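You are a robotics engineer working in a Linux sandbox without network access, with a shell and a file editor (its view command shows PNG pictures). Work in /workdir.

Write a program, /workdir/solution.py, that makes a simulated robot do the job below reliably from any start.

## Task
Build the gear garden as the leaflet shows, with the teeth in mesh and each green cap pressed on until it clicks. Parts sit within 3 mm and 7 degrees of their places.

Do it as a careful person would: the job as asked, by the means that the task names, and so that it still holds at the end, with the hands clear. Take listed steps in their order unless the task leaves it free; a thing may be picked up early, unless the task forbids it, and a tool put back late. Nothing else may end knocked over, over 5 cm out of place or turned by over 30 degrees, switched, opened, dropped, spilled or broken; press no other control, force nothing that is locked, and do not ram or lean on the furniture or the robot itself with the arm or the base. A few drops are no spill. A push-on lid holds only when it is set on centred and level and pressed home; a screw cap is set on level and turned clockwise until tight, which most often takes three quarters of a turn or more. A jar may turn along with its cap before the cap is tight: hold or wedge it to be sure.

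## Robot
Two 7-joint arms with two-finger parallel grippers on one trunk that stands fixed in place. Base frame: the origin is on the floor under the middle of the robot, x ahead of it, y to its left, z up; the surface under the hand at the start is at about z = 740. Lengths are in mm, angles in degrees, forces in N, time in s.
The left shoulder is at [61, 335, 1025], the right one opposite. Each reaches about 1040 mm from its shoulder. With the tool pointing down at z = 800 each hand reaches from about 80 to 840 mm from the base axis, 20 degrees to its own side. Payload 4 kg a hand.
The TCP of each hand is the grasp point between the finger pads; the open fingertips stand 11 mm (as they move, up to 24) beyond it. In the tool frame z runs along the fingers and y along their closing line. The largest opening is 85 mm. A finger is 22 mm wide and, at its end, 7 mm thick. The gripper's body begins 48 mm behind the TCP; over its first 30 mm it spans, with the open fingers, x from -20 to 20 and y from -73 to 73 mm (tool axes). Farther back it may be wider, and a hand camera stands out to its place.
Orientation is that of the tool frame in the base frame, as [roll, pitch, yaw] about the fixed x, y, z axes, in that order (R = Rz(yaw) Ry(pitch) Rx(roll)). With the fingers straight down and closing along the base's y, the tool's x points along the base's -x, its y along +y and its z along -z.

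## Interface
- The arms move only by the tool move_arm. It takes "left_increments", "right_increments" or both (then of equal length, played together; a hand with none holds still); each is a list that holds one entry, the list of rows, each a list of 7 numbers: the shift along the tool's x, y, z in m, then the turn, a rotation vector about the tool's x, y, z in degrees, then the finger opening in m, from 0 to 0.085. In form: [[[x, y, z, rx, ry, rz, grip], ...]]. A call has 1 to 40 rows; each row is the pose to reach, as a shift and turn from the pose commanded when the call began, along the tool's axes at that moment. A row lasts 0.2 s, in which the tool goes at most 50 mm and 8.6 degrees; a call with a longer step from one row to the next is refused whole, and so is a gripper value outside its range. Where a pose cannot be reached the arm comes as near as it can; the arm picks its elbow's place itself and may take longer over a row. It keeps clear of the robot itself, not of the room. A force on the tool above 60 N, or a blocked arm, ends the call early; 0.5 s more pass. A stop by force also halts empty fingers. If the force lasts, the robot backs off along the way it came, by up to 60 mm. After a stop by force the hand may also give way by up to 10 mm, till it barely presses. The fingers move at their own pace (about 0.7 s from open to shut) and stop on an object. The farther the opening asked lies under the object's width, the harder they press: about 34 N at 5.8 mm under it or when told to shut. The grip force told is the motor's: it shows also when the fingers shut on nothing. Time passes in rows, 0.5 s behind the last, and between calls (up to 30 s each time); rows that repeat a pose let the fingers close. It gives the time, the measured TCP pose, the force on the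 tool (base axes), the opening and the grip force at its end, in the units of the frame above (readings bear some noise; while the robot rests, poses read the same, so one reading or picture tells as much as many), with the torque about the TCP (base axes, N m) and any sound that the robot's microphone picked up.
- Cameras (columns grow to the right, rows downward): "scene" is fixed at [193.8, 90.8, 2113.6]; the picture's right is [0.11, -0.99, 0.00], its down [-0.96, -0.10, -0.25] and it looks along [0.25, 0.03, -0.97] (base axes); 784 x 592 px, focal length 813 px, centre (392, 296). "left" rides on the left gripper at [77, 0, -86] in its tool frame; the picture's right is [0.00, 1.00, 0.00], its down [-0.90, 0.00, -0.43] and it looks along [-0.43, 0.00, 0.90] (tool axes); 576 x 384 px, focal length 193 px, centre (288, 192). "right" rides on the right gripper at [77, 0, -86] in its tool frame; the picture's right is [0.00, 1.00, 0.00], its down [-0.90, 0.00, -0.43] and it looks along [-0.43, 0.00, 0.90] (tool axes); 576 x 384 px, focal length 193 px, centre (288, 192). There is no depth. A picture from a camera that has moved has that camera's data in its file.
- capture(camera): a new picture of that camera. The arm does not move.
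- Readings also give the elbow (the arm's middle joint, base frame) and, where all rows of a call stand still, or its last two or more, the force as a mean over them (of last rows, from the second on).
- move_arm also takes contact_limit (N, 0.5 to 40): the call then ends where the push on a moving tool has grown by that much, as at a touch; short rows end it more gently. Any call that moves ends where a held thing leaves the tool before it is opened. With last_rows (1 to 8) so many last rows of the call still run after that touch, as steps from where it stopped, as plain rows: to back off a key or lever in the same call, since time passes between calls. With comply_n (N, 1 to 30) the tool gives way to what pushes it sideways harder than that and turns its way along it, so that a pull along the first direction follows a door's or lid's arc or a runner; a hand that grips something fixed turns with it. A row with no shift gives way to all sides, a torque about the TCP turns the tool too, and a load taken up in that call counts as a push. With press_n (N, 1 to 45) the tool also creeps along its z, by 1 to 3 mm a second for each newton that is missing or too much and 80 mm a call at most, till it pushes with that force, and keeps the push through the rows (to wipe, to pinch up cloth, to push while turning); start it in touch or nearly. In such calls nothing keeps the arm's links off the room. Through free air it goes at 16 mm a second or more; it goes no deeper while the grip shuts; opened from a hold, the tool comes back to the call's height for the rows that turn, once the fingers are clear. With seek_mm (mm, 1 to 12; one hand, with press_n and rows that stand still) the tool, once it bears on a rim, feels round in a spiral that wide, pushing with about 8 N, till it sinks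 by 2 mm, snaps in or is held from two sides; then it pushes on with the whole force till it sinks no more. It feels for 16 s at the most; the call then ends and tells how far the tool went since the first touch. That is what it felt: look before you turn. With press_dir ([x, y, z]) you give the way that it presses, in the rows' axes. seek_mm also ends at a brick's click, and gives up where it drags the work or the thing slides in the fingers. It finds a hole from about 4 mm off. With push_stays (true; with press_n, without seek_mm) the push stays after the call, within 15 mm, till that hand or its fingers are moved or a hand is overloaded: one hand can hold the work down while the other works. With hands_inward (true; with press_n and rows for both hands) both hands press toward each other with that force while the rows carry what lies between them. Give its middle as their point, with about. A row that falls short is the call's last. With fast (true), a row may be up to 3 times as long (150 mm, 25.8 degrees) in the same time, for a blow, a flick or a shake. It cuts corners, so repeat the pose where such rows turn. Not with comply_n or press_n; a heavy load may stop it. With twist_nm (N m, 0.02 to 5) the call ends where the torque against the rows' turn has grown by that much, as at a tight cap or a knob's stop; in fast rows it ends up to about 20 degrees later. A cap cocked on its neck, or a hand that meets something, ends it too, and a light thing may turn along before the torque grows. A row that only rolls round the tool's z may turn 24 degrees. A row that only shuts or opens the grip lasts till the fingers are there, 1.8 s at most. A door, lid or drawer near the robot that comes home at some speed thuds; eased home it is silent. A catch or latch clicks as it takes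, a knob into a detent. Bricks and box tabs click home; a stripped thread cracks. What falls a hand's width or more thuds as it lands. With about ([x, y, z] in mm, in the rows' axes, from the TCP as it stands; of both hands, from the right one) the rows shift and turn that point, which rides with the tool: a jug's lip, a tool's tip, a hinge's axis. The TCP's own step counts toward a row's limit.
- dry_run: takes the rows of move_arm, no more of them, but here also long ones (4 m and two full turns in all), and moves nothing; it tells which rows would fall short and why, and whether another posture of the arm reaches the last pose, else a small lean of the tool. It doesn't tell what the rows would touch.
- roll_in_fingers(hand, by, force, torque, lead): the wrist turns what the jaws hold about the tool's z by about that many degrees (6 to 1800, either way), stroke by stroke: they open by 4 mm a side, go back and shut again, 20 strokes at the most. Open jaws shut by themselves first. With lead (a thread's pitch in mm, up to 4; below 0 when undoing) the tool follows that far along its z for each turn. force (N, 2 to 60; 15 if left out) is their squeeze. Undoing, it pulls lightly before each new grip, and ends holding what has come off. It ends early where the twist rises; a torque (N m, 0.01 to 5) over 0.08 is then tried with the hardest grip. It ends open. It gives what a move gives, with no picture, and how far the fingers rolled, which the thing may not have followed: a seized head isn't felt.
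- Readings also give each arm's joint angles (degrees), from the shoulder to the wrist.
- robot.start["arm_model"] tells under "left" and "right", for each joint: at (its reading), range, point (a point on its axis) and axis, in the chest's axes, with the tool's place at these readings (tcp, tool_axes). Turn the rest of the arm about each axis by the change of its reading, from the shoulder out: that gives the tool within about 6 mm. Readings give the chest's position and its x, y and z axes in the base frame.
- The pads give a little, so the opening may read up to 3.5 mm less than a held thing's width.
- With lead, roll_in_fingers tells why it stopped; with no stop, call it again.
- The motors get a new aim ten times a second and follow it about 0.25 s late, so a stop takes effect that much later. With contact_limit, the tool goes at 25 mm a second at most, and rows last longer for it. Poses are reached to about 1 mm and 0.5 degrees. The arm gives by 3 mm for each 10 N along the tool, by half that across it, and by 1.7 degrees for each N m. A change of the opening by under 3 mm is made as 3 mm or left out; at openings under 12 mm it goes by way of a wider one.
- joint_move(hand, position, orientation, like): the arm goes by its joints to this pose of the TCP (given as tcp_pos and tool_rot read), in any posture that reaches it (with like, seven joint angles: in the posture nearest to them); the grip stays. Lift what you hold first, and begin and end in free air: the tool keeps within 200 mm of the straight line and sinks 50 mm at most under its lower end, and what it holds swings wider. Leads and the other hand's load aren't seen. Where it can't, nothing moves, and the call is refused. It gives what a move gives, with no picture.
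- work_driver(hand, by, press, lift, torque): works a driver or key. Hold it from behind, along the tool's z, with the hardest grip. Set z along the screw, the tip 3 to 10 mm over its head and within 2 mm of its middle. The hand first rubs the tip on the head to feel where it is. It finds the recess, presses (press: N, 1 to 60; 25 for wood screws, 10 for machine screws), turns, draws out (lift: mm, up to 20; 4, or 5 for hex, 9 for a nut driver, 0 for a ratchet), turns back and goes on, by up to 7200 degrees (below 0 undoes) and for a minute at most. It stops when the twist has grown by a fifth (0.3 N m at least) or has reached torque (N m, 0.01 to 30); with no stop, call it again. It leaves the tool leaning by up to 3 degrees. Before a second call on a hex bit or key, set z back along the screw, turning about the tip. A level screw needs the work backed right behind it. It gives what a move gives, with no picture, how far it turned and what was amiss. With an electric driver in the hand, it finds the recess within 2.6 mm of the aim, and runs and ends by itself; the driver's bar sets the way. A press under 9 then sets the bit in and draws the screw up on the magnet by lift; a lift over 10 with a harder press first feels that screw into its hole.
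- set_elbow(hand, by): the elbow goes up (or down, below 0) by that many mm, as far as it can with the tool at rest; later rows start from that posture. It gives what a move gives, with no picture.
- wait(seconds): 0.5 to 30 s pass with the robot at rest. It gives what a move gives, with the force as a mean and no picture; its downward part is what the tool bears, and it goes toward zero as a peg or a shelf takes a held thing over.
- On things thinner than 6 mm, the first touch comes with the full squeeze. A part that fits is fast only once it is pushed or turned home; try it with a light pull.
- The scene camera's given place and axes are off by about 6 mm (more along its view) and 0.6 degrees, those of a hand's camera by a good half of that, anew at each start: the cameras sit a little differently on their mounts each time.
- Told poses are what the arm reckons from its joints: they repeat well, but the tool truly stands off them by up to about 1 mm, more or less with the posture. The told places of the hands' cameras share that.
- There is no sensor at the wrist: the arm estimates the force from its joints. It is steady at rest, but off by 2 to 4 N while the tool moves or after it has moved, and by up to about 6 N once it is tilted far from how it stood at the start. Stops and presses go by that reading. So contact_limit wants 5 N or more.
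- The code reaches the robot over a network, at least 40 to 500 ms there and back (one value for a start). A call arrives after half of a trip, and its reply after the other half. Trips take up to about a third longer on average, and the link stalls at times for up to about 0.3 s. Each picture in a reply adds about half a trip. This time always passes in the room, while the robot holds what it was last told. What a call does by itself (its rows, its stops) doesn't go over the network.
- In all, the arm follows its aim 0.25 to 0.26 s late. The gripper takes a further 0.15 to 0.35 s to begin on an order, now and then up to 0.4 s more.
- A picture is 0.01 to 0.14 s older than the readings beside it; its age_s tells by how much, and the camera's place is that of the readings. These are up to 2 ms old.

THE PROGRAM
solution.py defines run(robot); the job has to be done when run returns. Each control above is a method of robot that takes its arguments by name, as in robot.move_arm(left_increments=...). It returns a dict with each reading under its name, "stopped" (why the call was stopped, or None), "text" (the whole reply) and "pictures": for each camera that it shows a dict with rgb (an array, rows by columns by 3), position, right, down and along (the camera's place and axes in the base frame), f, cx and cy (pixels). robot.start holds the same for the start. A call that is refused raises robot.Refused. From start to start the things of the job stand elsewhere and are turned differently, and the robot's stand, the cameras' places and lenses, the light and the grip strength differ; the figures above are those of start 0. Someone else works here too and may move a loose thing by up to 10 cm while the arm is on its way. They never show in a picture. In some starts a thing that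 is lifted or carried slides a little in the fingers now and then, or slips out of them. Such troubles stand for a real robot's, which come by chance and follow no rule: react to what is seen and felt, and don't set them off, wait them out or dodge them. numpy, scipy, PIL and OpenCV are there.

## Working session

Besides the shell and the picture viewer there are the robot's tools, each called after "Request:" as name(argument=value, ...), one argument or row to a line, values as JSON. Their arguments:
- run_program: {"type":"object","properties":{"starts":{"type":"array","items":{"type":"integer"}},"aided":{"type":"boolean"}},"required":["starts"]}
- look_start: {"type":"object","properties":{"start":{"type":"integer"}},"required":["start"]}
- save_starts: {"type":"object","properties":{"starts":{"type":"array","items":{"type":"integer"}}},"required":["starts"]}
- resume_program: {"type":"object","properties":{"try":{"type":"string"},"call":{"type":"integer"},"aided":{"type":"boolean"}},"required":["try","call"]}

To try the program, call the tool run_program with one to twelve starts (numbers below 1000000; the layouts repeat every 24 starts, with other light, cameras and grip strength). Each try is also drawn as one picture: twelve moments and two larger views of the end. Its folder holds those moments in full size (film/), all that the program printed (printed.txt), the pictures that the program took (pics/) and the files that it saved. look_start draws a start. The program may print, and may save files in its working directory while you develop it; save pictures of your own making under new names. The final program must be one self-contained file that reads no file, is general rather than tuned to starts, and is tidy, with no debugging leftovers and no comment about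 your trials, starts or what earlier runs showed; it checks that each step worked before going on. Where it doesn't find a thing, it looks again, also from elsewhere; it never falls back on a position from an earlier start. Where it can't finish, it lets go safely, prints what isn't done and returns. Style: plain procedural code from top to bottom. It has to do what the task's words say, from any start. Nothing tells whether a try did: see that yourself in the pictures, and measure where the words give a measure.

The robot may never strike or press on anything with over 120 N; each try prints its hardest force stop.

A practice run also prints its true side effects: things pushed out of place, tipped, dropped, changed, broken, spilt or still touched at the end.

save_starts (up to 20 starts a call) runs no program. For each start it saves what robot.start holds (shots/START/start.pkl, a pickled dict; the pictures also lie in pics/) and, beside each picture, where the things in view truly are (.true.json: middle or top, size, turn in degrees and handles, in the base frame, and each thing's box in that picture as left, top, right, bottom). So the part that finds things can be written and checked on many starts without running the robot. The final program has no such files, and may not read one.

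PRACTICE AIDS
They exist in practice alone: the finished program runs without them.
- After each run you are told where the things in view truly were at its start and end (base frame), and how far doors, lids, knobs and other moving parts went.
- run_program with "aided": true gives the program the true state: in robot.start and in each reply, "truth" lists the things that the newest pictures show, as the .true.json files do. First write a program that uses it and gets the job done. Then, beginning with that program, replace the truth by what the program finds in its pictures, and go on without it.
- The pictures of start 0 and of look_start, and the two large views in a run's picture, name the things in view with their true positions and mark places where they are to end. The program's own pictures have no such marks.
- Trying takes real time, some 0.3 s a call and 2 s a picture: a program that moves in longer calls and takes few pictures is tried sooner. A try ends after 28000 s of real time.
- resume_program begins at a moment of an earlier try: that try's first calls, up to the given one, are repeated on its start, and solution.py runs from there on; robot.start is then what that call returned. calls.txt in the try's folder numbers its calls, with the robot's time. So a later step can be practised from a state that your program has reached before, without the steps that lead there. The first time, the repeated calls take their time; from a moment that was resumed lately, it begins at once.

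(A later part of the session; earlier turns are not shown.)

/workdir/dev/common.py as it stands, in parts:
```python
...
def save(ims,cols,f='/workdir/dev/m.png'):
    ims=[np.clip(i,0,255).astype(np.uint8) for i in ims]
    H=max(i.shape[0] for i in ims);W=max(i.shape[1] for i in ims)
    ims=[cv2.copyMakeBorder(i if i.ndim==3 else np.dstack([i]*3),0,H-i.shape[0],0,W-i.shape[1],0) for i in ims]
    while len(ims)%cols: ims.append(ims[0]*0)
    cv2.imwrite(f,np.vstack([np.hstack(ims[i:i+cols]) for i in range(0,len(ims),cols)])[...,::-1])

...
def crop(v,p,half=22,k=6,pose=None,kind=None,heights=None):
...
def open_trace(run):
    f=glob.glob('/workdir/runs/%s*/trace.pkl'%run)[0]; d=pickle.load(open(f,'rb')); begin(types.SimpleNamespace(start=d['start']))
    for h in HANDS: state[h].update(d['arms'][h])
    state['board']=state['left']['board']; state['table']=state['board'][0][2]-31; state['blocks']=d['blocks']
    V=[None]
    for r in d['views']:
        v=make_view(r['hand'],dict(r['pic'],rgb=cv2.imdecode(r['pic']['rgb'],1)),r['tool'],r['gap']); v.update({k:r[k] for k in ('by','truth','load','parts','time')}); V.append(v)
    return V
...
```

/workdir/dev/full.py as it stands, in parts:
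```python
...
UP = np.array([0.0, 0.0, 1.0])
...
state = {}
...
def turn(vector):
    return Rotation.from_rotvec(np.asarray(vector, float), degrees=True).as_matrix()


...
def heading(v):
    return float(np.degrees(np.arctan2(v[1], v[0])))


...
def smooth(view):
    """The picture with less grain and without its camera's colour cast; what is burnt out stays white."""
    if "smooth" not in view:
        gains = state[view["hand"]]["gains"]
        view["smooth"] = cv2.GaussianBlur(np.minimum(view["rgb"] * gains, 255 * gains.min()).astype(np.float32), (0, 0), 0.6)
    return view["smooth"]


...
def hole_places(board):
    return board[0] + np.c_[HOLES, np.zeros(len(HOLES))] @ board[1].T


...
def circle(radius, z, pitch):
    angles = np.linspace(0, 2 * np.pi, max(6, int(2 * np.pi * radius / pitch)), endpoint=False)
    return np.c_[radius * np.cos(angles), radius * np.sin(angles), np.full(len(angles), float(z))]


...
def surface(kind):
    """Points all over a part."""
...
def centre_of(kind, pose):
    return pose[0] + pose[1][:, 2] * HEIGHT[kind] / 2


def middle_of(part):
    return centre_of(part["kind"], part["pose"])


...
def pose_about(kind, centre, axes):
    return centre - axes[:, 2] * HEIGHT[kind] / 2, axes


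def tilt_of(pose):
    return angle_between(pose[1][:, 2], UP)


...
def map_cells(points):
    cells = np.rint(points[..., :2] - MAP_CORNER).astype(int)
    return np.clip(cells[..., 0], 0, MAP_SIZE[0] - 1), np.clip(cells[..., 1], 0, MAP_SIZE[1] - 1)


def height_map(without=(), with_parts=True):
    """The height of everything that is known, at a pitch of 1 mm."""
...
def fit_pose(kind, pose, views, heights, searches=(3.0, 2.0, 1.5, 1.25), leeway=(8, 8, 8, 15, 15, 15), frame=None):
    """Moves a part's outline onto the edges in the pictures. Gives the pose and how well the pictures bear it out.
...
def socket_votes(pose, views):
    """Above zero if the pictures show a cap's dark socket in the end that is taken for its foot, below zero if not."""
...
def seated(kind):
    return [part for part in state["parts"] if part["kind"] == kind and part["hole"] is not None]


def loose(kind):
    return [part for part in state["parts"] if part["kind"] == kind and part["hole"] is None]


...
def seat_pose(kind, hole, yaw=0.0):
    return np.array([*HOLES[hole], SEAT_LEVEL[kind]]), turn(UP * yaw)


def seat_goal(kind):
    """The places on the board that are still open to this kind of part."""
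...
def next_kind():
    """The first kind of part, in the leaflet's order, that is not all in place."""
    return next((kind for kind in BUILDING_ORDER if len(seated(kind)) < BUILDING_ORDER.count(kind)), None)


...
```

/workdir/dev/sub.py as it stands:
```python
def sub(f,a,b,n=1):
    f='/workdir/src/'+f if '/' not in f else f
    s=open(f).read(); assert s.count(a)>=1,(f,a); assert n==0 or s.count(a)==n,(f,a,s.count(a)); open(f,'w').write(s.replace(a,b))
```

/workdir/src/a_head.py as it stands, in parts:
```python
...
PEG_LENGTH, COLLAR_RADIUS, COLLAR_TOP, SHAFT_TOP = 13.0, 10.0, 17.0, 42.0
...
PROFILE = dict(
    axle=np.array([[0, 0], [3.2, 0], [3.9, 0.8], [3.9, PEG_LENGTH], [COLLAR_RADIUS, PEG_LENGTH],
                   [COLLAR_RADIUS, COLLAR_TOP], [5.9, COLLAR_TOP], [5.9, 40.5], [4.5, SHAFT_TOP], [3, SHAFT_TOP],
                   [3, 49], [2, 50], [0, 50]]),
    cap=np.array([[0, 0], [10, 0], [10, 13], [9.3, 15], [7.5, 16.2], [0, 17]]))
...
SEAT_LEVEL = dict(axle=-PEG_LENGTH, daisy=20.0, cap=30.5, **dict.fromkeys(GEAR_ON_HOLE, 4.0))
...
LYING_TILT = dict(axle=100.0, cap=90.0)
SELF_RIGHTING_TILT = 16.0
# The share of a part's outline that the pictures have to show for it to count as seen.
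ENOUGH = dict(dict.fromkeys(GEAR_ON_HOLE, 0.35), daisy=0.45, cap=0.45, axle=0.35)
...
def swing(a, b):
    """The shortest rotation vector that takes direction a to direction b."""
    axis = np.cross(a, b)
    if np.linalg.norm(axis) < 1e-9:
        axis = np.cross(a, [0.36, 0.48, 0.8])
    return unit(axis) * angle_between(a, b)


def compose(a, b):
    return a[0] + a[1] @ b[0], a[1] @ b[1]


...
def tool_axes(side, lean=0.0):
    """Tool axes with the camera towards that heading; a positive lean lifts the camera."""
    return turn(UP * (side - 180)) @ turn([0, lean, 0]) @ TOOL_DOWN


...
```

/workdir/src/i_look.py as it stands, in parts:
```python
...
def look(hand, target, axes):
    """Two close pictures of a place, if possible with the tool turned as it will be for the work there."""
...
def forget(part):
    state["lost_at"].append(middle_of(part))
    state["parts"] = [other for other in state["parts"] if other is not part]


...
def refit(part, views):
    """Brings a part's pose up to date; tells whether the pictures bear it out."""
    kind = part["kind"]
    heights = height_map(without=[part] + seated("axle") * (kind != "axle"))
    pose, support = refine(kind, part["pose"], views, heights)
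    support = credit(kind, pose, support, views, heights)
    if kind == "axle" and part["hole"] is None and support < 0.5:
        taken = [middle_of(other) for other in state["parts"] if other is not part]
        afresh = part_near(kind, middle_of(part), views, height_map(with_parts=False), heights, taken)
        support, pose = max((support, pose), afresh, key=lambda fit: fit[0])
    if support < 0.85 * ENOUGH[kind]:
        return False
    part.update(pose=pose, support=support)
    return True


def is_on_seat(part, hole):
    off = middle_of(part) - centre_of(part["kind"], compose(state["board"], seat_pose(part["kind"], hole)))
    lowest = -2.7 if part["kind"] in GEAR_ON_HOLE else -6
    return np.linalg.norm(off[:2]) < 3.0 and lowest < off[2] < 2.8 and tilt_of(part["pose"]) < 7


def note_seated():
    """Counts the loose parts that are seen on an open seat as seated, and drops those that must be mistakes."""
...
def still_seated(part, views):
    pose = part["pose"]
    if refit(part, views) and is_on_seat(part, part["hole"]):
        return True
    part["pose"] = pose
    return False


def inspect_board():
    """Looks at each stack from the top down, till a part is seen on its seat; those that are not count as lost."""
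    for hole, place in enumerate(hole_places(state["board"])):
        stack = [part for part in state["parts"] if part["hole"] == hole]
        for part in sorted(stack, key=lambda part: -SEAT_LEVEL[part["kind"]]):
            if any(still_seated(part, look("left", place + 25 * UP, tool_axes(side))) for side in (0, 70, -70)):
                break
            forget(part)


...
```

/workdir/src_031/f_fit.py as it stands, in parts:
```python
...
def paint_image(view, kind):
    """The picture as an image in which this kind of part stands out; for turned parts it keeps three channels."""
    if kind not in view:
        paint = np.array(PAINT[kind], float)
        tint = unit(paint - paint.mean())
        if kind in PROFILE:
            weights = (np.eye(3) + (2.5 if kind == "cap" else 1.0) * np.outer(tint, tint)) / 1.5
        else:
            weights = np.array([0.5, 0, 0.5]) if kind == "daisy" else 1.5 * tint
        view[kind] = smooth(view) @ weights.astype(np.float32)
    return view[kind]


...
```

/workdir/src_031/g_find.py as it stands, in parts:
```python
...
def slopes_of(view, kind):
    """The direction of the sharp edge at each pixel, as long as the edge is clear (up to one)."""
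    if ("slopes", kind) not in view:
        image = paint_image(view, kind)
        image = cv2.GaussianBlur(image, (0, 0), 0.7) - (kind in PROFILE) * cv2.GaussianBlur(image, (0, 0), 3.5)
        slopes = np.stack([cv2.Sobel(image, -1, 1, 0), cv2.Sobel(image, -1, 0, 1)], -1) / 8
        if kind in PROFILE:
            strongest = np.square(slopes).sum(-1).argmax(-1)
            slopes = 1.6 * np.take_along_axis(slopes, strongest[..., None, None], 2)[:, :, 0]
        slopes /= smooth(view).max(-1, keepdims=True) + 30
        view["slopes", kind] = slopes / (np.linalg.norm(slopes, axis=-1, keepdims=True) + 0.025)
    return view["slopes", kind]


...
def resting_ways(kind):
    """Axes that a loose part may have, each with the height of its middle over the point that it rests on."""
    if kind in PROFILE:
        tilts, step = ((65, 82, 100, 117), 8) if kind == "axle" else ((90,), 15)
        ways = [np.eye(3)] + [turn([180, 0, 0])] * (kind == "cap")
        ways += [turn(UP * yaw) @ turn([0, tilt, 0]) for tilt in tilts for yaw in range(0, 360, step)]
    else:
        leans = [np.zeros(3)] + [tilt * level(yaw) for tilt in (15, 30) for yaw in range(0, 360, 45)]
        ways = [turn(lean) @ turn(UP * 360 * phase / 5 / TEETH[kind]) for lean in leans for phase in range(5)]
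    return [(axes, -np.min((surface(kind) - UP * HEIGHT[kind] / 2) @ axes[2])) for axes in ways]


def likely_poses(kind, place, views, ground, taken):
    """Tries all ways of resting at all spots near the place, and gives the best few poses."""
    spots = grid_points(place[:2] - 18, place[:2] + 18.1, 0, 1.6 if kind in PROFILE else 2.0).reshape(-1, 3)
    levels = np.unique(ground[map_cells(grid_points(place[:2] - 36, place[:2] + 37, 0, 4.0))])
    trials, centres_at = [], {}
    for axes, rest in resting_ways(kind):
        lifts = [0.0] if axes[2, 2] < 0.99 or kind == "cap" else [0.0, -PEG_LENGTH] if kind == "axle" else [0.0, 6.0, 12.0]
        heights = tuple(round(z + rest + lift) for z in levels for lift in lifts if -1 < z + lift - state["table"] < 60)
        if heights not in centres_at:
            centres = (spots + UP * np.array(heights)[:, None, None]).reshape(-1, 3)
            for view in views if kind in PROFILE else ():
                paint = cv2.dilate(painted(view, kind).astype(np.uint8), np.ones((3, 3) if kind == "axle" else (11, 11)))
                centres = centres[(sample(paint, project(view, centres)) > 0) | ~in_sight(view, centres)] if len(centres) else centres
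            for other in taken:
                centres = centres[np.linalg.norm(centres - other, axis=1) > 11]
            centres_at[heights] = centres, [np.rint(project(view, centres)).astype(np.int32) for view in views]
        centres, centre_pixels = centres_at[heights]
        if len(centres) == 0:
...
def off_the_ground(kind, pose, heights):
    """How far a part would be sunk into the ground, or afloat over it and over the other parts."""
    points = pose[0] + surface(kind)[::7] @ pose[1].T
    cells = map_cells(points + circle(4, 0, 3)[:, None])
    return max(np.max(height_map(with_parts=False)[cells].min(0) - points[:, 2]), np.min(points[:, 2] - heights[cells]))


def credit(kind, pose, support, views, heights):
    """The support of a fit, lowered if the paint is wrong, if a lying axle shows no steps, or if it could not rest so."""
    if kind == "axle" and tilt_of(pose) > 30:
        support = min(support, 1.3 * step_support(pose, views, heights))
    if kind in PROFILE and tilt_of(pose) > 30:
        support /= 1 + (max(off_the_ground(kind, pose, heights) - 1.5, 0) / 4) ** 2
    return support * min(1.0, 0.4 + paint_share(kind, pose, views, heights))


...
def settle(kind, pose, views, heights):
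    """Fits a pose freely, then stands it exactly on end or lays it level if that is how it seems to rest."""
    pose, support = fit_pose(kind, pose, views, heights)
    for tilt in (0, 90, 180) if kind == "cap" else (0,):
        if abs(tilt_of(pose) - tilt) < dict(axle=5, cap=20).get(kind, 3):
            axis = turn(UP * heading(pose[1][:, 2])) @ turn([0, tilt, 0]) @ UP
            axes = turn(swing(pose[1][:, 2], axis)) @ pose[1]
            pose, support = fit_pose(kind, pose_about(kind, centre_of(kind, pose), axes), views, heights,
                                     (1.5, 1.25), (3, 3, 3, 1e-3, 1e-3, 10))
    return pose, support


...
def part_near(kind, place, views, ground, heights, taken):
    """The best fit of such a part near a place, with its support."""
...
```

View /workdir/dev/m.png

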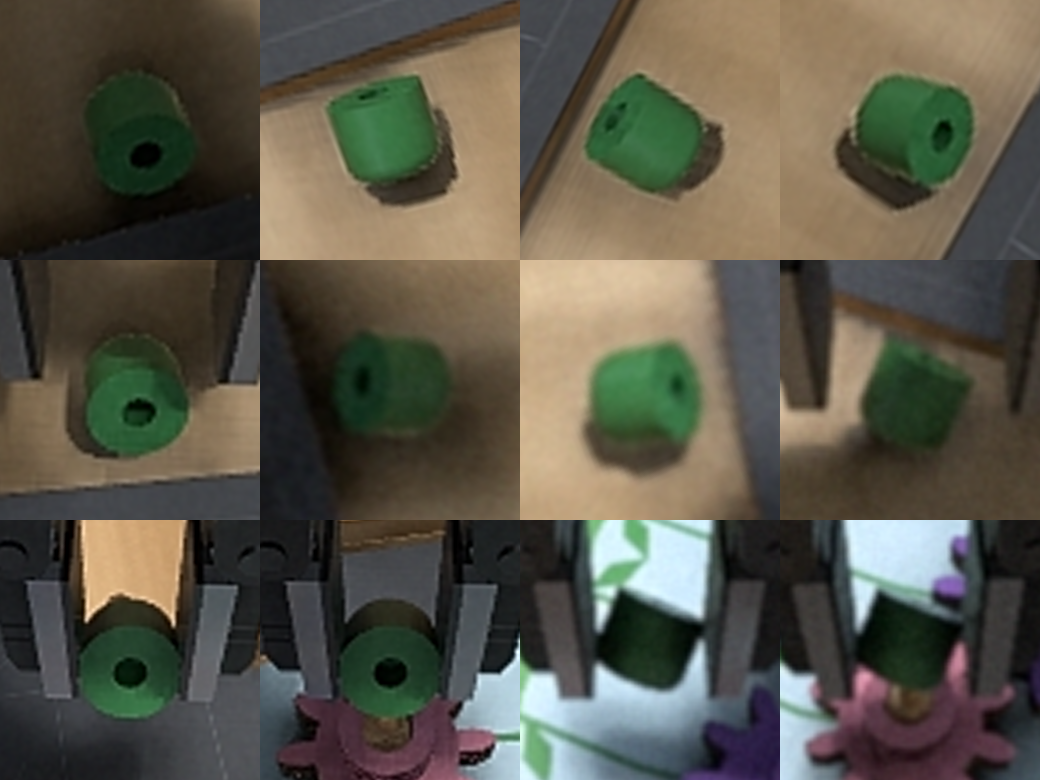

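```bash
cd /workdir/dev && cat > t72.py <<'E'
from common import *
V=open_trace('032_start109')
ims=[]
for n in (218,219,220):
    ims.append(crop(V[n],np.array([413.8,36.9,752.]),half=26,k=5)[::-1,::-1])
for n in (221,222,223,224):
    v=V[n]; ims.append(crop(v,v['tool'][0]+v['tool'][1][:,2]*20,half=26,k=5))
for n in (225,226,227,228,299,301,318,337,403):
    ims.append(crop(V[n],np.array([624.5,285.3,808.]),half=26,k=5))
save(ims,4)
H=height_map(with_parts=False)
for vs,c in (((42,43,144,145),[589,-162.5,750.]),((218,219),[413.8,36.9,750.])):
  views=[V[n] for n in vs]; best=[]
  for tilt in (120,135,150):
    for yaw in range(0,360,30):
        p,s=fit_pose('cap',pose_about('cap',np.array(c),turn(UP*yaw)@turn([0,tilt,0])),views,H)
        p,s=fit_pose('cap',p,views,H)
        best.append((round(s,2),round(tilt_of(p)),round(heading(p[1][:,2])),centre_of('cap',p).round(1),round(socket_votes(p,views),2)))
  print(sorted(best,key=lambda b:-b[0])[:4],state['table'])
E
rm -f m.png; timeout 300 python t72.py; cat ../src/h_plan.py
```

```text
[(0.74, 118, -92, array([ 587.6, -162.6,  751.3]), 1.0), (0.74, 118, -92, array([ 587.6, -162.6,  751.3]), 1.0), (0.73, 118, -92, array([ 587.6, -162.6,  751.3]), 1.0), (0.73, 118, -91, array([ 587.6, -162.5,  751.3]), 1.0)] 740.3643625101012
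[(0.71, 174, 9, array([412.5,  35.3, 744. ]), -1.0), (0.69, 174, 29, array([412.4,  35.5, 744. ]), -1.0), (0.69, 174, 8, array([412.5,  35.3, 744.1]), -1.0), (0.65, 171, 8, array([412.8,  35.3, 744.1]), -1.0)] 740.3643625101012
# ---------------------------------------------------------------- choosing how to move a part

def box_points(low, high, pitch):
    ticks = [np.linspace(a, b, int(np.ceil((b - a) / pitch)) + 1) for a, b in zip(low, high)]
    points = np.stack(np.meshgrid(*ticks), -1).reshape(-1, 3)
    return points[np.any((points == low) | (points == high), 1)]


@cache
def hand_points(closed, opened):
    """Points on the fingers as they sweep between two openings and, wider apart, on the rest of the hand."""
    tip, half = tip_depth(closed), opened / 2
    finger = np.concatenate([box_points((-width, closed / 2, tip - back), (width, half + thickness, tip - front), 2.5)
                             for width, thickness, front, back in FINGER_BLOCKS])
    links = [((-20, -min(half + thickness, 73), tip - back), (20, min(half + thickness, 73), tip - front))
             for thickness, front, back in ((28, 37, 46), (38, 46, 72))]
    body = np.concatenate([box_points(low, high, 8.0) for low, high in (*links, *HAND_BOXES)])
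    return np.concatenate([finger, finger * [1, -1, 1]]), body


def widened(heights, by):
    shape = cv2.MORPH_ELLIPSE if by < 10 else cv2.MORPH_RECT
    return cv2.dilate(heights, cv2.getStructuringElement(shape, (2 * by + 1, 2 * by + 1)))


def distance_from(taken):
    return cv2.distanceTransform((~taken).astype(np.uint8), cv2.DIST_L2, 5)


def room_without(parts, at_a_pinch=False):
    """For the fingers and for the rest of the hand: levels to stay above, each with the cost of going under it."""
    heights = height_map(without=parts)
    fingers = [(0, -1, np.inf), (1, 0.8, 5)] if at_a_pinch else [(1, 0.8, np.inf)]
    body = [(5, 1, np.inf), (8, 3, 5)] if at_a_pinch else [(8, 3, np.inf)]
    return [[(widened(heights, by) + over, cost) for by, over, cost in margins]
            for margins in (fingers + [(3, 0.8, 2), (5, 2.5, 0.6)], body + [(10, 8, 1), (14, 14, 0.6)])]


def is_clear(pose):
    """Whether a hand in this pose keeps well off the tall things."""
    points = pose[0] + hand_points(0.0, 85.0)[1] @ pose[1].T
    return "tall" not in state or bool(np.all(points[:, 2] > state["tall"][map_cells(points)]))


def crowding(pose, closed, opened, room):
    total = 0.0
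    for points, levels in zip(hand_points(closed, opened), room):
        points = pose[0] + points @ pose[1].T
        points = points[points[:, 2] < state["table"] + LEAFLET_HEIGHT]
        cells = map_cells(points)
        for heights, cost in levels[::-1]:
            if np.all(points[:, 2] > heights[cells]):
                break
            total += cost
        if total == np.inf:
            break
    return total


def side_grasp(kind, pitch, aside, margin):
    """The tool pose at that angle to a part's axis that has the most of the axis between the pads, and how much that is.

    The fingers' corners stay the margin away from the end that the part stands on."""
    width, _, low, high = HOLD[kind]
    axes, corner = tool_axes(0, pitch), 11 * abs(np.sin(np.radians(pitch))) + margin
    if abs(pitch) < 85 or kind == "axle":
        levels = np.arange(low + corner * (0.8 if kind == "daisy" else 1), high + 12, 0.5)
    else:
        levels = np.arange(HEIGHT[kind] - corner * (abs(pitch) > 95), -5, -0.5)
    tips = levels[:, None] * UP + [aside, 0, 0]
    on_pad = (np.arange(low + 0.25, high, 0.5)[:, None] * UP - tips[:, None]) @ axes
    grip = np.clip(np.minimum(11 - abs(on_pad[..., 0]), -on_pad[..., 2]) / 3, 0, 1).sum(1) / 2
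    return (tips[grip > grip.max() - 0.01].mean(0) - tip_depth(width) * axes[:, 2], axes), grip.max()


def makeshift_grasps(kind):
    """Ways to take a part from an awkward spot: the daisy slantwise, a cap by its ends, an axle by collar, tip or peg."""
    ways, anywhere = [], (0, 3, -3, 6, -6)
    for side in (1, -1):
        for pitch in (15, 22, 30, 38) * (kind == "daisy"):
            axes, width = tool_axes(0, side * pitch), HOLD[kind][0]
            yield 5 + pitch / 8, pitch, (axes @ [11 * side, 0, -tip_depth(width)] + [-9 * side, 0, 1.5], axes), width
        if kind == "cap":
            ways.append((90, turn([90 * side, 0, 0]) @ TOOL_DOWN, HEIGHT[kind] / 2, HEIGHT[kind], anywhere))
        if kind == "axle":
            ways += [(pitch, tool_axes(0, side * pitch), height, width, asides) for pitches, height, width, asides in (
                (range(75, 146, 10), COLLAR_TOP - 2, 2 * COLLAR_RADIUS, anywhere),
                (range(75, 106, 10), 46.5, 6.0, [8.5 * side]), (range(85, 126, 10), 6.0, 7.8, [-8.5 * side])) for pitch in pitches]
    for pitch, axes, height, width, asides in ways:
        for depth, aside in product((7, 4.5, 2.5), asides):
            pose = UP * height + axes @ [aside, 0, depth - tip_depth(width)], axes
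            yield 4 + abs(aside) / 6 + 10 / depth, pitch, pose, width


def tooth_grasp(kind, pitch, side, margin):
    """The tool pose that pinches the two teeth beside a gear's x axis; a positive pitch leans the hand over the gear."""
    width, _, low, high = HOLD[kind]
    lean = turn([0, -pitch, 0])
    tip = 11 * lean[:, 0] + UP * (low + margin + 22 * max(-lean[2, 0], 0))
    tip[0] += PINCH_AT[kind] + (high - low - margin) * max(np.tan(np.radians(pitch)), 0)
    return tip + tip_depth(width) * lean[:, 2], lean @ tool_axes(side)


@cache
def grasps(kind):
    """Ways to hold a part, the cheapest first: cost, angle to its axis, tool pose in its frame, width between the pads."""
    if kind in PINCH_AT:
        return sorted(((1 + max(pitch / 10, -pitch / 4) + margin + 3 * (side == 0), abs(pitch),
                        tooth_grasp(kind, pitch, side, margin), HOLD[kind][0])
                       for pitch, side, margin in product(range(-20, 26, 5), (0, 180), (0, 2))), key=lambda grasp: grasp[0])
    limit, found = dict(axle=100, cap=180, daisy=10)[kind], []
    for pitch, aside in product(range(-limit, limit + 1, 5), np.arange(-7.5, 7.6, 1.5) if kind in PROFILE else [0.0]):
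        if kind == "axle":
            margins = (0, 6, 12) if abs(pitch) > 85 else (0,)
        else:
            margins = (0, 2, 4) if kind == "daisy" else (2.5, 0.5) if 30 < abs(pitch) < 85 else (3, 1)
        for rank, margin in enumerate(margins):
            pose, grip = side_grasp(kind, pitch, aside, margin)
            if grip > (5.5 if kind == "axle" else 3.2):
                cost = abs(pitch) / (40 if kind in PROFILE else 15) + 12 / grip + abs(aside) / 12 + 1.2 * rank
                found.append((cost, abs(pitch), pose, HOLD[kind][0]))
    return sorted(found + list(makeshift_grasps(kind)), key=lambda grasp: grasp[0])


def spins(angles):
    return Rotation.from_euler("z", np.reshape(angles, (-1, 1)), degrees=True).as_matrix()


@cache
def grasp_spins(kind):
    """The turns about its axis from which a part may be taken: with two teeth to a side, away from the knob, or any."""
    if kind in PROFILE:
        return spins(np.arange(0, 360, 10))
    gaps = (np.arange(TEETH[kind]) + 0.5) * 360 / TEETH[kind]
    return spins(gaps[abs(gaps - 180) < 110] if kind == "red" else gaps)


def squared_up(kind, pose):
    """A turned part's pose with its y axis level; the spin about its own axis means nothing."""
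    if kind not in PROFILE:
        return pose
    return pose[0], turn(UP * heading(pose[1][:, 2])) @ turn([0, tilt_of(pose), 0])


def pose_costs(hand, poses, lift):
    """How awkward it is for the arm to come down to each of these poses from that much higher."""
    effort = np.maximum(strain(hand, poses), strain(hand, raised(poses, lift)))
    lean = np.degrees(np.arccos(np.clip(-poses[1][:, 2, 2], -1, 1)))
    roll = np.degrees(np.arcsin(np.clip(abs(poses[1][:, 2, 1]), 0, 1)))
    change = np.sqrt(np.maximum(3 - np.sum(poses[1] * state[hand]["aim"][1], (1, 2)), 0))
    costs = 2.5 * effort ** 2 + lean / 50 + roll / 5 + abs(posture(hand, poses)[2]) / 400 + change / 6
    for position, axes in state[hand]["shunned"]:
        costs += 4 * ((np.linalg.norm(poses[0] - position, axis=1) < 30) & (np.sum(poses[1] * axes, (1, 2)) > 2.8))
    return np.where((effort < 1) & (lean < 72) & (roll < 17), costs, np.inf)


def best_pose(hand, kind, targets, turns, grasp, width, room, limit=np.inf):
    """The cheapest tool pose that holds a part at one of the targets, turned about its axis in one of the ways.

    Gives its cost, the pose, the opening that clears the part and the target's number; or None."""
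    axes = np.concatenate([target[1] @ turns for target in targets])
    poses = compose((np.repeat([target[0] for target in targets], len(turns), 0), axes), grasp)
    bottom = min(min(target[0][2], centre_of(kind, target)[2] - 10) for target in targets)
    costs = pose_costs(hand, poses, state["table"] + TRAVEL_HEIGHT - bottom)
    best = None
    for i in np.argsort(costs):
        pose = poses[0][i], poses[1][i]
        for play, most_roll, extra in ((5.0, 0.3, 0.0), (3.2, 0.15, 1.0), (1.8, 0.05, 3.0)):
            if costs[i] + extra < limit and abs(pose[1][2, 1]) < most_roll:
                cost = costs[i] + extra + crowding(pose, width, width + 2 * play, room)
                if cost < limit and is_clear(pose):
                    best, limit = dict(cost=cost, pose=pose, opening=width + 2 * play, target=i // len(turns)), cost
    return best


def best_place(hand, kind, goal, grasp, width, room, limit=np.inf):
    """A goal has poses, which are given in the board's frame, and the turns that a part may have in them."""
    targets = [compose(state[hand]["board"], pose) for pose in goal["poses"]]
    return best_pose(hand, kind, targets, goal["turns"], grasp, width, room, limit)


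def failures_at(place, hands=HANDS):
    """How often work has gone wrong with a part at this place."""
    return sum(hand in hands and np.linalg.norm(place - where) < 15 for hand, where in state["failures"])


def best_plan(kind, pose, goal, room, picks, limit=np.inf):
    """The best hand and grasp for taking a part from its pose to the goal, or None. `picks` remembers the grasps tried."""
    pose, best = squared_up(kind, pose), None
    tilt, tilt_after = tilt_of(pose), tilt_of(goal["poses"][0])
    for hand in HANDS:
        extra = 0.4 * (hand != state["busy"]) + min(1.5 * failures_at(centre_of(kind, pose), [hand]), 4)
        for number, (cost, pitch, grasp, width) in enumerate(grasps(kind)):
            cost += extra
            if cost >= limit:
                break
            if abs(pitch - tilt) > MOST_LEAN[kind] or abs(pitch - tilt_after) > MOST_LEAN[kind]:
                continue
            if (hand, number) not in picks:
                picks[hand, number] = best_pose(hand, kind, [pose], grasp_spins(kind), grasp, width, room)
            pick = picks[hand, number]
            if pick and cost + pick["cost"] < limit:
                held = compose(invert(pose), pick["pose"])
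                place = best_place(hand, kind, goal, held, width, room, limit - cost - pick["cost"])
                if place:
                    limit = cost + pick["cost"] + place["cost"]
                    best = dict(cost=limit, hand=hand, goal=goal, width=width, grasp=held, pick=pick, place=place)
    return best


def seated(kind):
    return [part for part in state["parts"] if part["kind"] == kind and part["hole"] is not None]


def loose(kind):
    return [part for part in state["parts"] if part["kind"] == kind and part["hole"] is None]


def meshing_yaw(kind):
    """The turn on the board at which a gear's teeth fall between those of its neighbour; None for the first gear."""
    hole = GEAR_ON_HOLE.index(kind)
    for other in (part for name in GEAR_ON_HOLE for part in seated(name) if abs(part["hole"] - hole) == 1):
        line = heading(HOLES[hole] - HOLES[other["hole"]])
        phase = wrap(heading(state["board"][1].T @ other["pose"][1][:, 0]) - line, 360 / TEETH[other["kind"]])
        return line + 180 + (180 - phase * TEETH[other["kind"]]) / TEETH[kind]
    return None


def seat_pose(kind, hole, yaw=0.0):
    return np.array([*HOLES[hole], SEAT_LEVEL[kind]]), turn(UP * yaw)


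def seat_goal(kind):
    """The places on the board that are still open to this kind of part."""
    holes = range(len(HOLES)) if kind in PROFILE else [GEAR_ON_HOLE.index("blue" if kind == "daisy" else kind)]
    holes = [hole for hole in holes if all(part["hole"] != hole for part in seated(kind))]
    yaw = meshing_yaw(kind) if kind in GEAR_ON_HOLE else None
    return dict(holes=holes, poses=[seat_pose(kind, hole, yaw or 0.0) for hole in holes],
                turns=spins(np.arange(0, 360, 10 if yaw is None else 360 / TEETH[kind])))


def free_spots(part):
    """Level places on the mat or the table with the most room round them."""
    heights = height_map(without=[part])
    table, middle = state["table"], state["board"][0]
    ground = height_map(with_parts=False)
    free = distance_from((heights > ground + 1) | (ground > table + MAT_HEIGHT + 1))
    radius = radius_of(part["kind"]) + 22
    even = widened(ground, int(radius)) + widened(-ground, int(radius)) < 1
    points = grid_points(middle[:2] - [215, 400], middle[:2] + [150, 400], 0, 5.0).reshape(-1, 3)
    points[:, 2] = ground[map_cells(points)]
    points = points[even[map_cells(points)] & (free[map_cells(points)] > radius)]
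    merit = np.minimum(free[map_cells(points)], 95) - np.linalg.norm(points - part["pose"][0], axis=1) / 15
    spots = []
    for point in points[np.argsort(-merit)]:
        if len(spots) < 5 and all(np.linalg.norm(point - spot) > 70 for spot in spots):
            spots.append(point)
    return spots


def spot_goal(kind, spots, tilt, yaws=(0,)):
    """Ways to set a part down on the free spots, on its foot or on its side."""
    poses = []
    for spot in spots:
        for yaw in yaws:
            axes = turn(UP * yaw) @ turn([0, tilt, 0])
            rest = -np.min((surface(kind) - UP * HEIGHT[kind] / 2) @ axes[2])
            poses.append(compose(invert(state["board"]), pose_about(kind, spot + UP * rest, axes)))
    return dict(holes=None, poses=poses, turns=spins(np.arange(0, 360, 180 if tilt == SELF_RIGHTING_TILT else 10)))


def plan_by_stages(part, room, picks):
    """A plan that sets the part down on a free spot, so that it can be taken better from there."""
    kind, spots = part["kind"], free_spots(part)
    if not spots:
        return None
    toppled_cap = kind == "cap" and tilt_of(part["pose"]) > 30
    standing = spot_goal(kind, spots, SELF_RIGHTING_TILT, range(0, 360, 20)) if toppled_cap else spot_goal(kind, spots, 0)
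    plan = best_plan(kind, part["pose"], standing, room, picks)
    if kind not in PROFILE or plan and (tilt_of(part["pose"]) < 30 or toppled_cap and plan["cost"] < 13):
        return plan
    onward, plans = seat_goal(kind) if kind == "axle" else standing, []
    for spot in spots:
        for yaw in range(0, 360, 30):
            lying = spot_goal(kind, [spot], LYING_TILT[kind], [yaw])
            first = best_plan(kind, part["pose"], lying, room, picks)
            then = first and best_plan(kind, compose(state["board"], lying["poses"][0]), onward, room, {}, 12)
            if then:
                plans.append((first["cost"] + then["cost"], first))
        if plans:
            return min(plans, key=lambda entry: entry[0])[1]
    return plan


def loose_neighbours(part, within):
    """The other loose parts near a part, the nearest first."""
    others = [other for other in state["parts"] if other is not part and other["hole"] is None]
    others = [other for other in others if np.linalg.norm(middle_of(other) - middle_of(part)) < within]
    return sorted(others, key=lambda other: np.linalg.norm(middle_of(other) - middle_of(part)))


def in_the_way_of(part):
    """The other loose parts that leave less than a finger's room round a part."""
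    return [other for other in loose_neighbours(part, 100)
            if np.linalg.norm(points_on(part, 37)[:, None, :2] - points_on(other, 37)[:, :2], axis=-1).min() < 27]


def covers_seat(part, kind):
    """Whether a loose part lies where one of that kind is to go."""
    seats = hole_places(state["board"])[seat_goal(kind)["holes"], :2]
    return bool(np.any(np.linalg.norm(points_on(part, 37)[:, None, :2] - seats, axis=-1) < radius_of(kind) + 3))


def plan_for(part, clearing):
    """How to bring a part to its seat or, failing a good way to do that, a stage nearer to it; or just out of the way."""
    kind, room, picks, direct = part["kind"], room_without([part]), {}, None
    if not clearing and (kind != "cap" or tilt_of(part["pose"]) < 30):
        direct = best_plan(kind, part["pose"], seat_goal(kind), room, picks)
    plan = direct if direct and direct["cost"] < 13 else plan_by_stages(part, room, picks) or direct
    return plan and dict(plan, part=part, clearing=clearing)
```

View /workdir/dev/m.png

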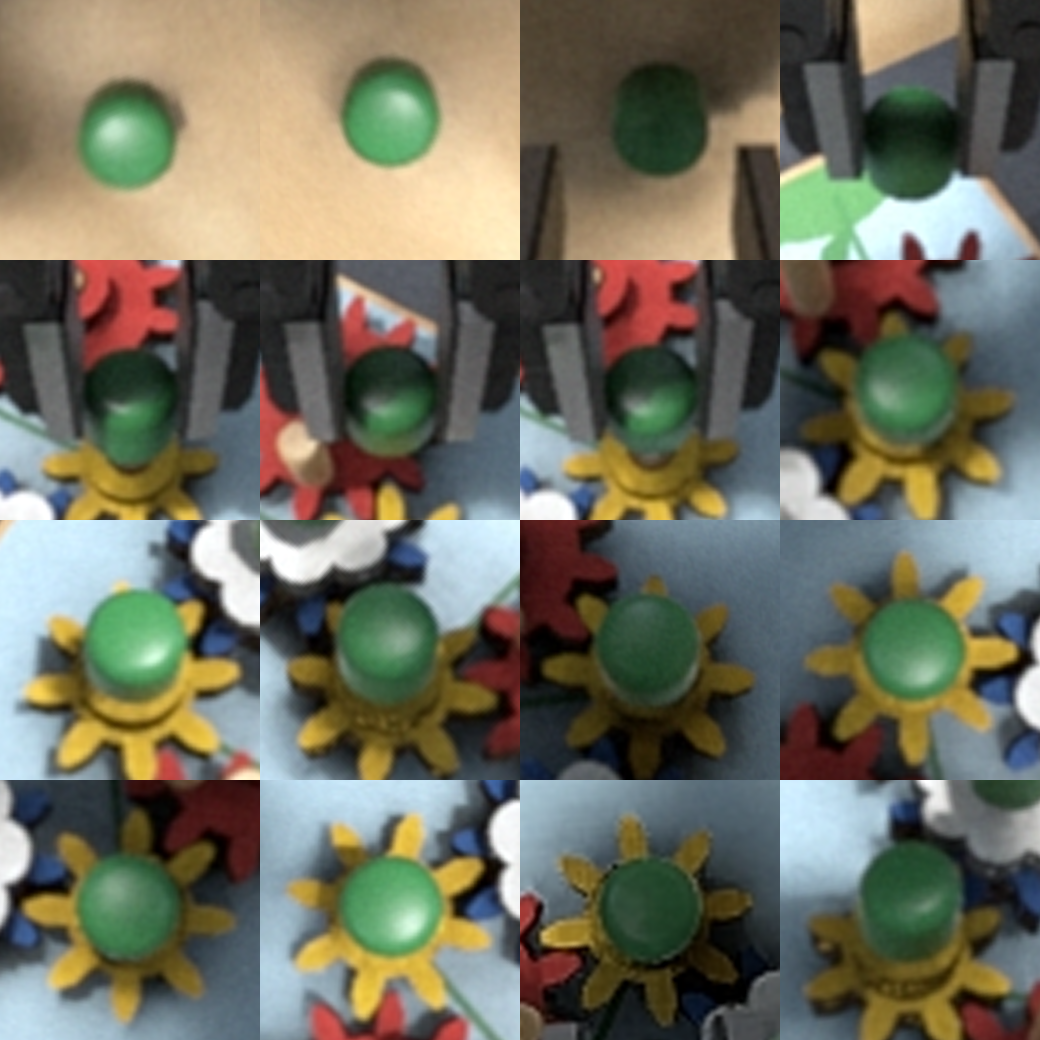

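```bash
cd /workdir/dev && cat > e1.py <<'E'
from sub import sub
sub('f_fit.py','''    if kind not in view:
        paint =''','''    if view.get("paint_of") != kind:
        paint =''')
sub('f_fit.py','''        view[kind] = smooth(view) @ weights.astype(np.float32)
    return view[kind]''','''        view.update(paint_of=kind, paint=smooth(view) @ weights.astype(np.float32))
    return view["paint"]''')
sub('g_find.py','''    if ("slopes", kind) not in view:''','''    if view.get("slopes_of") != kind:''')
sub('g_find.py','''        view["slopes", kind] = slopes / (np.linalg.norm(slopes, axis=-1, keepdims=True) + 0.025)
    return view["slopes", kind]''','''        view.update(slopes_of=kind, slopes=slopes / (np.linalg.norm(slopes, axis=-1, keepdims=True) + 0.025))
    return view["slopes"]''')
sub('a_head.py','''SELF_RIGHTING_TILT = 16.0
''','''# A cap rests on its foot, its side, its rounded shoulder or its top.
CAP_RESTS, SELF_RIGHTING_TILT = (0, 90, 118, 180), 16.0
''')
sub('g_find.py','''else ((90,), 15)''','''else ((90, 118, 150), 15)''')
sub('g_find.py','''    """Fits a pose freely, then stands it exactly on end or lays it level if that is how it seems to rest."""
    pose, support = fit_pose(kind, pose, views, heights)
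    for tilt in (0, 90, 180) if kind == "cap" else (0,):
        if abs(tilt_of(pose) - tilt) < dict(axle=5, cap=20).get(kind, 3):
            axis = turn(UP * heading(pose[1][:, 2])) @ turn([0, tilt, 0]) @ UP
            axes = turn(swing(pose[1][:, 2], axis)) @ pose[1]
            pose, support = fit_pose(kind, pose_about(kind, centre_of(kind, pose), axes), views, heights,
                                     (1.5, 1.25), (3, 3, 3, 1e-3, 1e-3, 10))
    return pose, support
''','''    """Fits a pose freely, then gives it the exact tilt in which it seems to rest."""
    pose, support = fit_pose(kind, pose, views, heights)
    tilt = min(CAP_RESTS, key=lambda rest: abs(tilt_of(pose) - rest)) if kind == "cap" else 0
    if abs(tilt_of(pose) - tilt) > dict(axle=5, cap=20).get(kind, 3):
        return pose, support
    axis = turn(UP * heading(pose[1][:, 2])) @ turn([0, tilt, 0]) @ UP
    axes = turn(swing(pose[1][:, 2], axis)) @ pose[1]
    return fit_pose(kind, pose_about(kind, centre_of(kind, pose), axes), views, heights, (1.5, 1.25), (3, 3, 3, 1e-3, 1e-3, 10))
''')
sub('g_find.py','''    """How far a part would be sunk into the ground, or afloat over it and over the other parts."""
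    points = pose[0] + surface(kind)[::7] @ pose[1].T
    cells = map_cells(points + circle(4, 0, 3)[:, None])
    return max(np.max(height_map(with_parts=False)[cells].min(0) - points[:, 2]), np.min(points[:, 2] - heights[cells]))
''','''    """How far a turned part would be sunk into the ground, or afloat; an upright one may be held up by a hole or a tip."""
    points = pose[0] + surface(kind)[::7] @ pose[1].T
    cells = map_cells(points + circle(4, 0, 3)[:, None])
    afloat = np.min(points[:, 2] - heights[cells])
    if tilt_of(pose) < 30:
        return afloat - dict(axle=8.0, cap=2.5)[kind]
    return max(np.max(height_map(with_parts=False)[cells].min(0) - points[:, 2]), afloat)
''')
sub('g_find.py','''    if kind in PROFILE and tilt_of(pose) > 30:
        support /=''','''    if kind in PROFILE:
        support /=''')
sub('g_find.py','''        lifts = [0.0] if axes[2, 2] < 0.99 or kind == "cap" else [0.0, -PEG_LENGTH] if kind == "axle" else [0.0, 6.0, 12.0]
        heights = tuple(round(z + rest + lift) for z in levels for lift in lifts if -1 < z + lift - state["table"] < 60)
''','''        lifts = [0.0] if axes[2, 2] < 0.99 or kind == "cap" else [0.0, -PEG_LENGTH] if kind == "axle" else [0.0, 6.0, 12.0]
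        feet = [z + lift for z in levels for lift in lifts if -1 < z + lift - state["table"] < 60]
        heights = tuple(round(z + rest) for z in feet + [state["board"][0][2] + SEAT_LEVEL[kind]] * (by_a_seat and axes[2, 2] > 0.99))
''')
sub('g_find.py','''    trials, centres_at = [], {}
''','''    by_a_seat = bool(np.linalg.norm((hole_places(state["board"]) - place)[:, :2], axis=1).min() < 15)
    trials, centres_at = [], {}
''')
sub('i_look.py','''    if kind == "axle" and part["hole"] is None and support < 0.5:''','''    if kind in PROFILE and part["hole"] is None and support < ENOUGH[kind] + 0.15:''')
sub('i_look.py','''def inspect_board():
    """Looks at each stack from the top down, till a part is seen on its seat; those that are not count as lost."""
    for hole, place in enumerate(hole_places(state["board"])):
        stack = [part for part in state["parts"] if part["hole"] == hole]
        for part in sorted(stack, key=lambda part: -SEAT_LEVEL[part["kind"]]):
            if any(still_seated(part, look("left", place + 25 * UP, tool_axes(side))) for side in (0, 70, -70)):
                break
            forget(part)
''','''def look_on_seat(kind, hole, views):
    """Adds a part that has come to be on this seat unnoticed."""
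    middle = centre_of(kind, compose(state["board"], seat_pose(kind, hole)))
    heights = height_map(without=seated("axle") + [part for part in loose(kind) if np.linalg.norm(middle_of(part) - middle) < 12])
    support, pose = part_near(kind, middle, views, height_map(with_parts=False), heights, [])
    part = dict(kind=kind, pose=pose, hole=None, support=support, clicked=False)
    if support > ENOUGH[kind] + 0.05 and is_on_seat(part, hole):
        state["parts"] = [other for other in state["parts"] if other["kind"] != kind or np.linalg.norm(middle_of(other) - middle) > 12]
        state["parts"].append(part)
        note_seated()


def inspect_board():
    """Looks at each stack from the top down, till a part is seen on its seat; those that are not count as lost."""
    for hole, place in enumerate(hole_places(state["board"])):
        stack, kind = [part for part in state["parts"] if part["hole"] == hole], next_kind()
        looks = cache(lambda side: look("left", place + 25 * UP, tool_axes(side)))
        if kind and hole in seat_goal(kind)["holes"]:
            look_on_seat(kind, hole, looks(0))
        for part in sorted(stack, key=lambda part: -SEAT_LEVEL[part["kind"]]):
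            if any(still_seated(part, looks(side)) for side in (0, 70, -70)):
                break
            forget(part)
''')
E
python e1.py; timeout 500 python t73.py; for s in 108 113; do echo == $s; grep -B14 -A3 TROUBLE ../runs/032_start$s/log.txt | cut -c1-190 | grep -v find_parts; done
```

```text
(90, 90)
(278, 186)
(344, 326) 30.090115308761597 19 0.6921
== 108
  188 1135    lower short 0.3 xy [-0.2  0. ] F [-0.2  0.2  0.1]
  199 1150    refit #46 True 0.49 axle [ 693.5 -228.2  748.4] t99 h120 err [-0.5  0.8  0.4] t100
  199 1154 PLAN axle right cost 7.0 pick [ 683.7 -211.5  766.8] lean 39^ side -60 open 21.8 | place [569.2  58.7 799.4] lean 60v side -170 5  w 11.8
  212 1165    grip 0.0 -> 11.5 40.0
  223 1184    in hand #48 11.5 axle [631.6  69.6 862.1] t0 h144 err [-0.4  0.6 -0.9] t0 | moved [ 0.1 -0.   0.3] [ 0.  -0.2 -0.4] 
  223 1184    seat 5 offset [-1.3 -0.   0. ]
  234 1200    lower short -0.0 xy [ 0.2 -0.6] F [-1.1 -0.4  0.3]
  243 1212    refit #51 True 0.81 axle [589.3  62.4 782.6] t0 h-72 err [-0.7  0.4 -0.4] t0
  264 1235    refit #53 True 0.56 axle [ 409.3 -101.4  748.9] t99 h179 err [0.3 0.6 0.9] t100
  264 1237 PLAN axle left cost 6.9 pick [ 390.  -101.1  767.3] lean 39v side 179 open 21.8 | place [645.3 178.3 799.1] lean 60^ side -110 3  w 11.8
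  275 1246    lower short 4.5 xy [0.4 0.2] F [-1.   3.5 -0.8]
  275 1246 TROUBLE in pick_up the left hand touched something on its way to the axle
  296 1268    refit #56 True 0.38 axle [ 409.9 -101.1  749.6] t99 h177 err [0.9 0.9 1.6] t100
  296 1281 PLAN axle left cost 9.3 pick [388.5 -99.8 765.2] lean 49^ side -3 open 21.8 | place [570.8 257.4 801.5] lean 50v side -140 0  w 11.8
--
  801 1939    lower short 10.6 xy [-0.1 -0.2] F [-1.1  3.3  0.3]
  804 1947    lower short 9.9 xy [-0.4 -0.1] F [0.  2.  0.4]
  808 1959    lower short 9.3 xy [-0.  -0.1] F [ 0.6  3.7 -0.2]
  811 1971    lower short 9.3 xy [ 0.5 -0.3] F [-2.3  2.9 -0.1]
  816 1981    lower short 8.3 xy [0.2 0.3] F [-0.1  3.  -1. ]
  819 1990    in hand #130 18.0 pink [544.2  70.  839.6] t0 h81 | moved [0. 0. 0.] [0. 0. 0.] 
  819 1990    seat 5 offset [-0.   0.2 -0. ]
  827 2004    lower short 8.2 xy [-0.1 -0.7] F [-2.   3.1  0.9]
  830 2012    lower short 7.4 xy [-0.4 -0.1] F [-1.3  3.   1.8]
  833 2022    lower short 6.8 xy [0.2 0.1] F [-2.3  3.   1.3]
  837 2031    lower short 6.9 xy [0.3 0.3] F [-1.9  2.1 -0.3]
  841 2041    lower short 6.7 xy [0.3 0.4] F [-2.3  2.4 -0.6]
  846 2051    lower short 6.8 xy [-0.2  0. ] F [-2.   0.7  0.5]
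  850 2063    lower short 6.7 xy [ 0.3 -0.4] F [-2.7  2.7 -0.7]
  850 2063 TROUBLE in put_on_seat the pink gear would not go on its seat
  865 2087    lower short 0.5 xy [-0.1  0.1] F [-2.   2.2 -1.7]
  909 2141 inspected
  919 2151    refit #145 True 0.45 pink [351.2 492.4 750.6] t0 h-3 err [-0.8  1.4 -1.4] t0 yaw -0.2
== 113
  358 1425    lower short 10.5 xy [-0.5 -0.3] F [ 2.5 -0.3 -1.2]
  362 1430    lower short 10.5 xy [-0.5  0.7] F [ 3.2  0.6 -0.4]
  365 1435    lower short 10.4 xy [ 0.5 -0.5] F [ 3.7 -0.4 -2.8]
  368 1440    lower short 10.4 xy [-0.1  0.9] F [ 3.5 -0.9  0.5]
  371 1445    lower short 10.4 xy [ 0.3 -0.7] F [ 3.1 -0.6 -0.3]
  374 1450    lower short 10.2 xy [-0.   0.4] F [3.5 0.5 0. ]
  378 1455    lower short 10.2 xy [-0.4 -0.4] F [ 2.9 -0.2 -1.4]
  382 1461    lower short 10.2 xy [0.7 0.2] F [ 3.  -0.9  0.2]
  385 1466    lower short 10.1 xy [-0.4 -0.1] F [ 2.2 -0.1 -0.3]
  388 1472    lower short 10.1 xy [0.5 0.3] F [ 3.6  0.1 -1.3]
  392 1476    lower short 10.1 xy [ 0.6 -0.8] F [ 2.8 -0.6 -0.7]
  395 1482    lower short 10.2 xy [-0.3  0.2] F [ 3.1  1.5 -1.6]
  398 1486    lower short 10.0 xy [0.1 0.6] F [ 3.7  1.6 -0.4]
  401 1492    lower short 10.1 xy [-0.4 -0.4] F [ 3.5 -1.3 -1.1]
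  401 1492 TROUBLE in put_on_seat the axle would not go on its seat
  415 1505    lower short 1.7 xy [-0.6  0.7] F [-3.6 -1.6 -0.5]
  426 1513 inspected
  437 1527    refit #62 True 0.44 axle [ 638.1 -229.4  750.8] t99 h114 err [ 1.1 -0.4  1.8] t100
--
 1272 2626    refit #179 True 0.82 cap [616.1 110.4 811. ] t0 h102
 1279 2634    refit #181 True 0.67 cap [738.7 -14.2 759.1] t0 h103
 1279 2636 PLAN cap left cost 3.4 pick [734.4 -12.  780.4] lean 15^ side -27 open 30.0 | place [634.8 160.8 832.7] lean 15^ side -50 3  w 20.0
 1290 2646    grip 0.0 -> 20.1 22.4
 1294 2656    in hand #183 20.1 cap [601.7 199.6 838.2] t1 h-63 | moved [-0.5 -0.   0.1] [ 0.  -1.2  0. ] 
 1294 2656    seat 3 offset [-0.4  0.2 -0. ]
 1301 2666    lower short -0.5 xy [0.2 0.3] F [-2.1  1.3  1.1]
 1309 2679    refit #186 True 0.78 cap [637.8 157.6 810.9] t0 h83
 1315 2687    refit #188 True 0.72 cap [710.3  42.  759.4] t0 h87 err [ 0.3 -0.   2.4] t0
 1315 2688 PLAN cap left cost 2.2 pick [708.3  42.8 779.6] lean 5^ side -23 open 30.0 | place [588.4  62.7 831.6] lean 5^ side -30 5  w 20.0
 1321 2694 TROUBLE in pick_up the cap is not where it was
 1340 2714    refit #191 False 0.72 cap [710.3  42.  759.4] t0 h87
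 1340 2714    forget cap [710.3  42.  759.4] t0 h87 None
 1340 2716   found 0.76 cap [677.3 -34.6 758.1] t0 h37 err [0.3 0.4 1.1] t0
```

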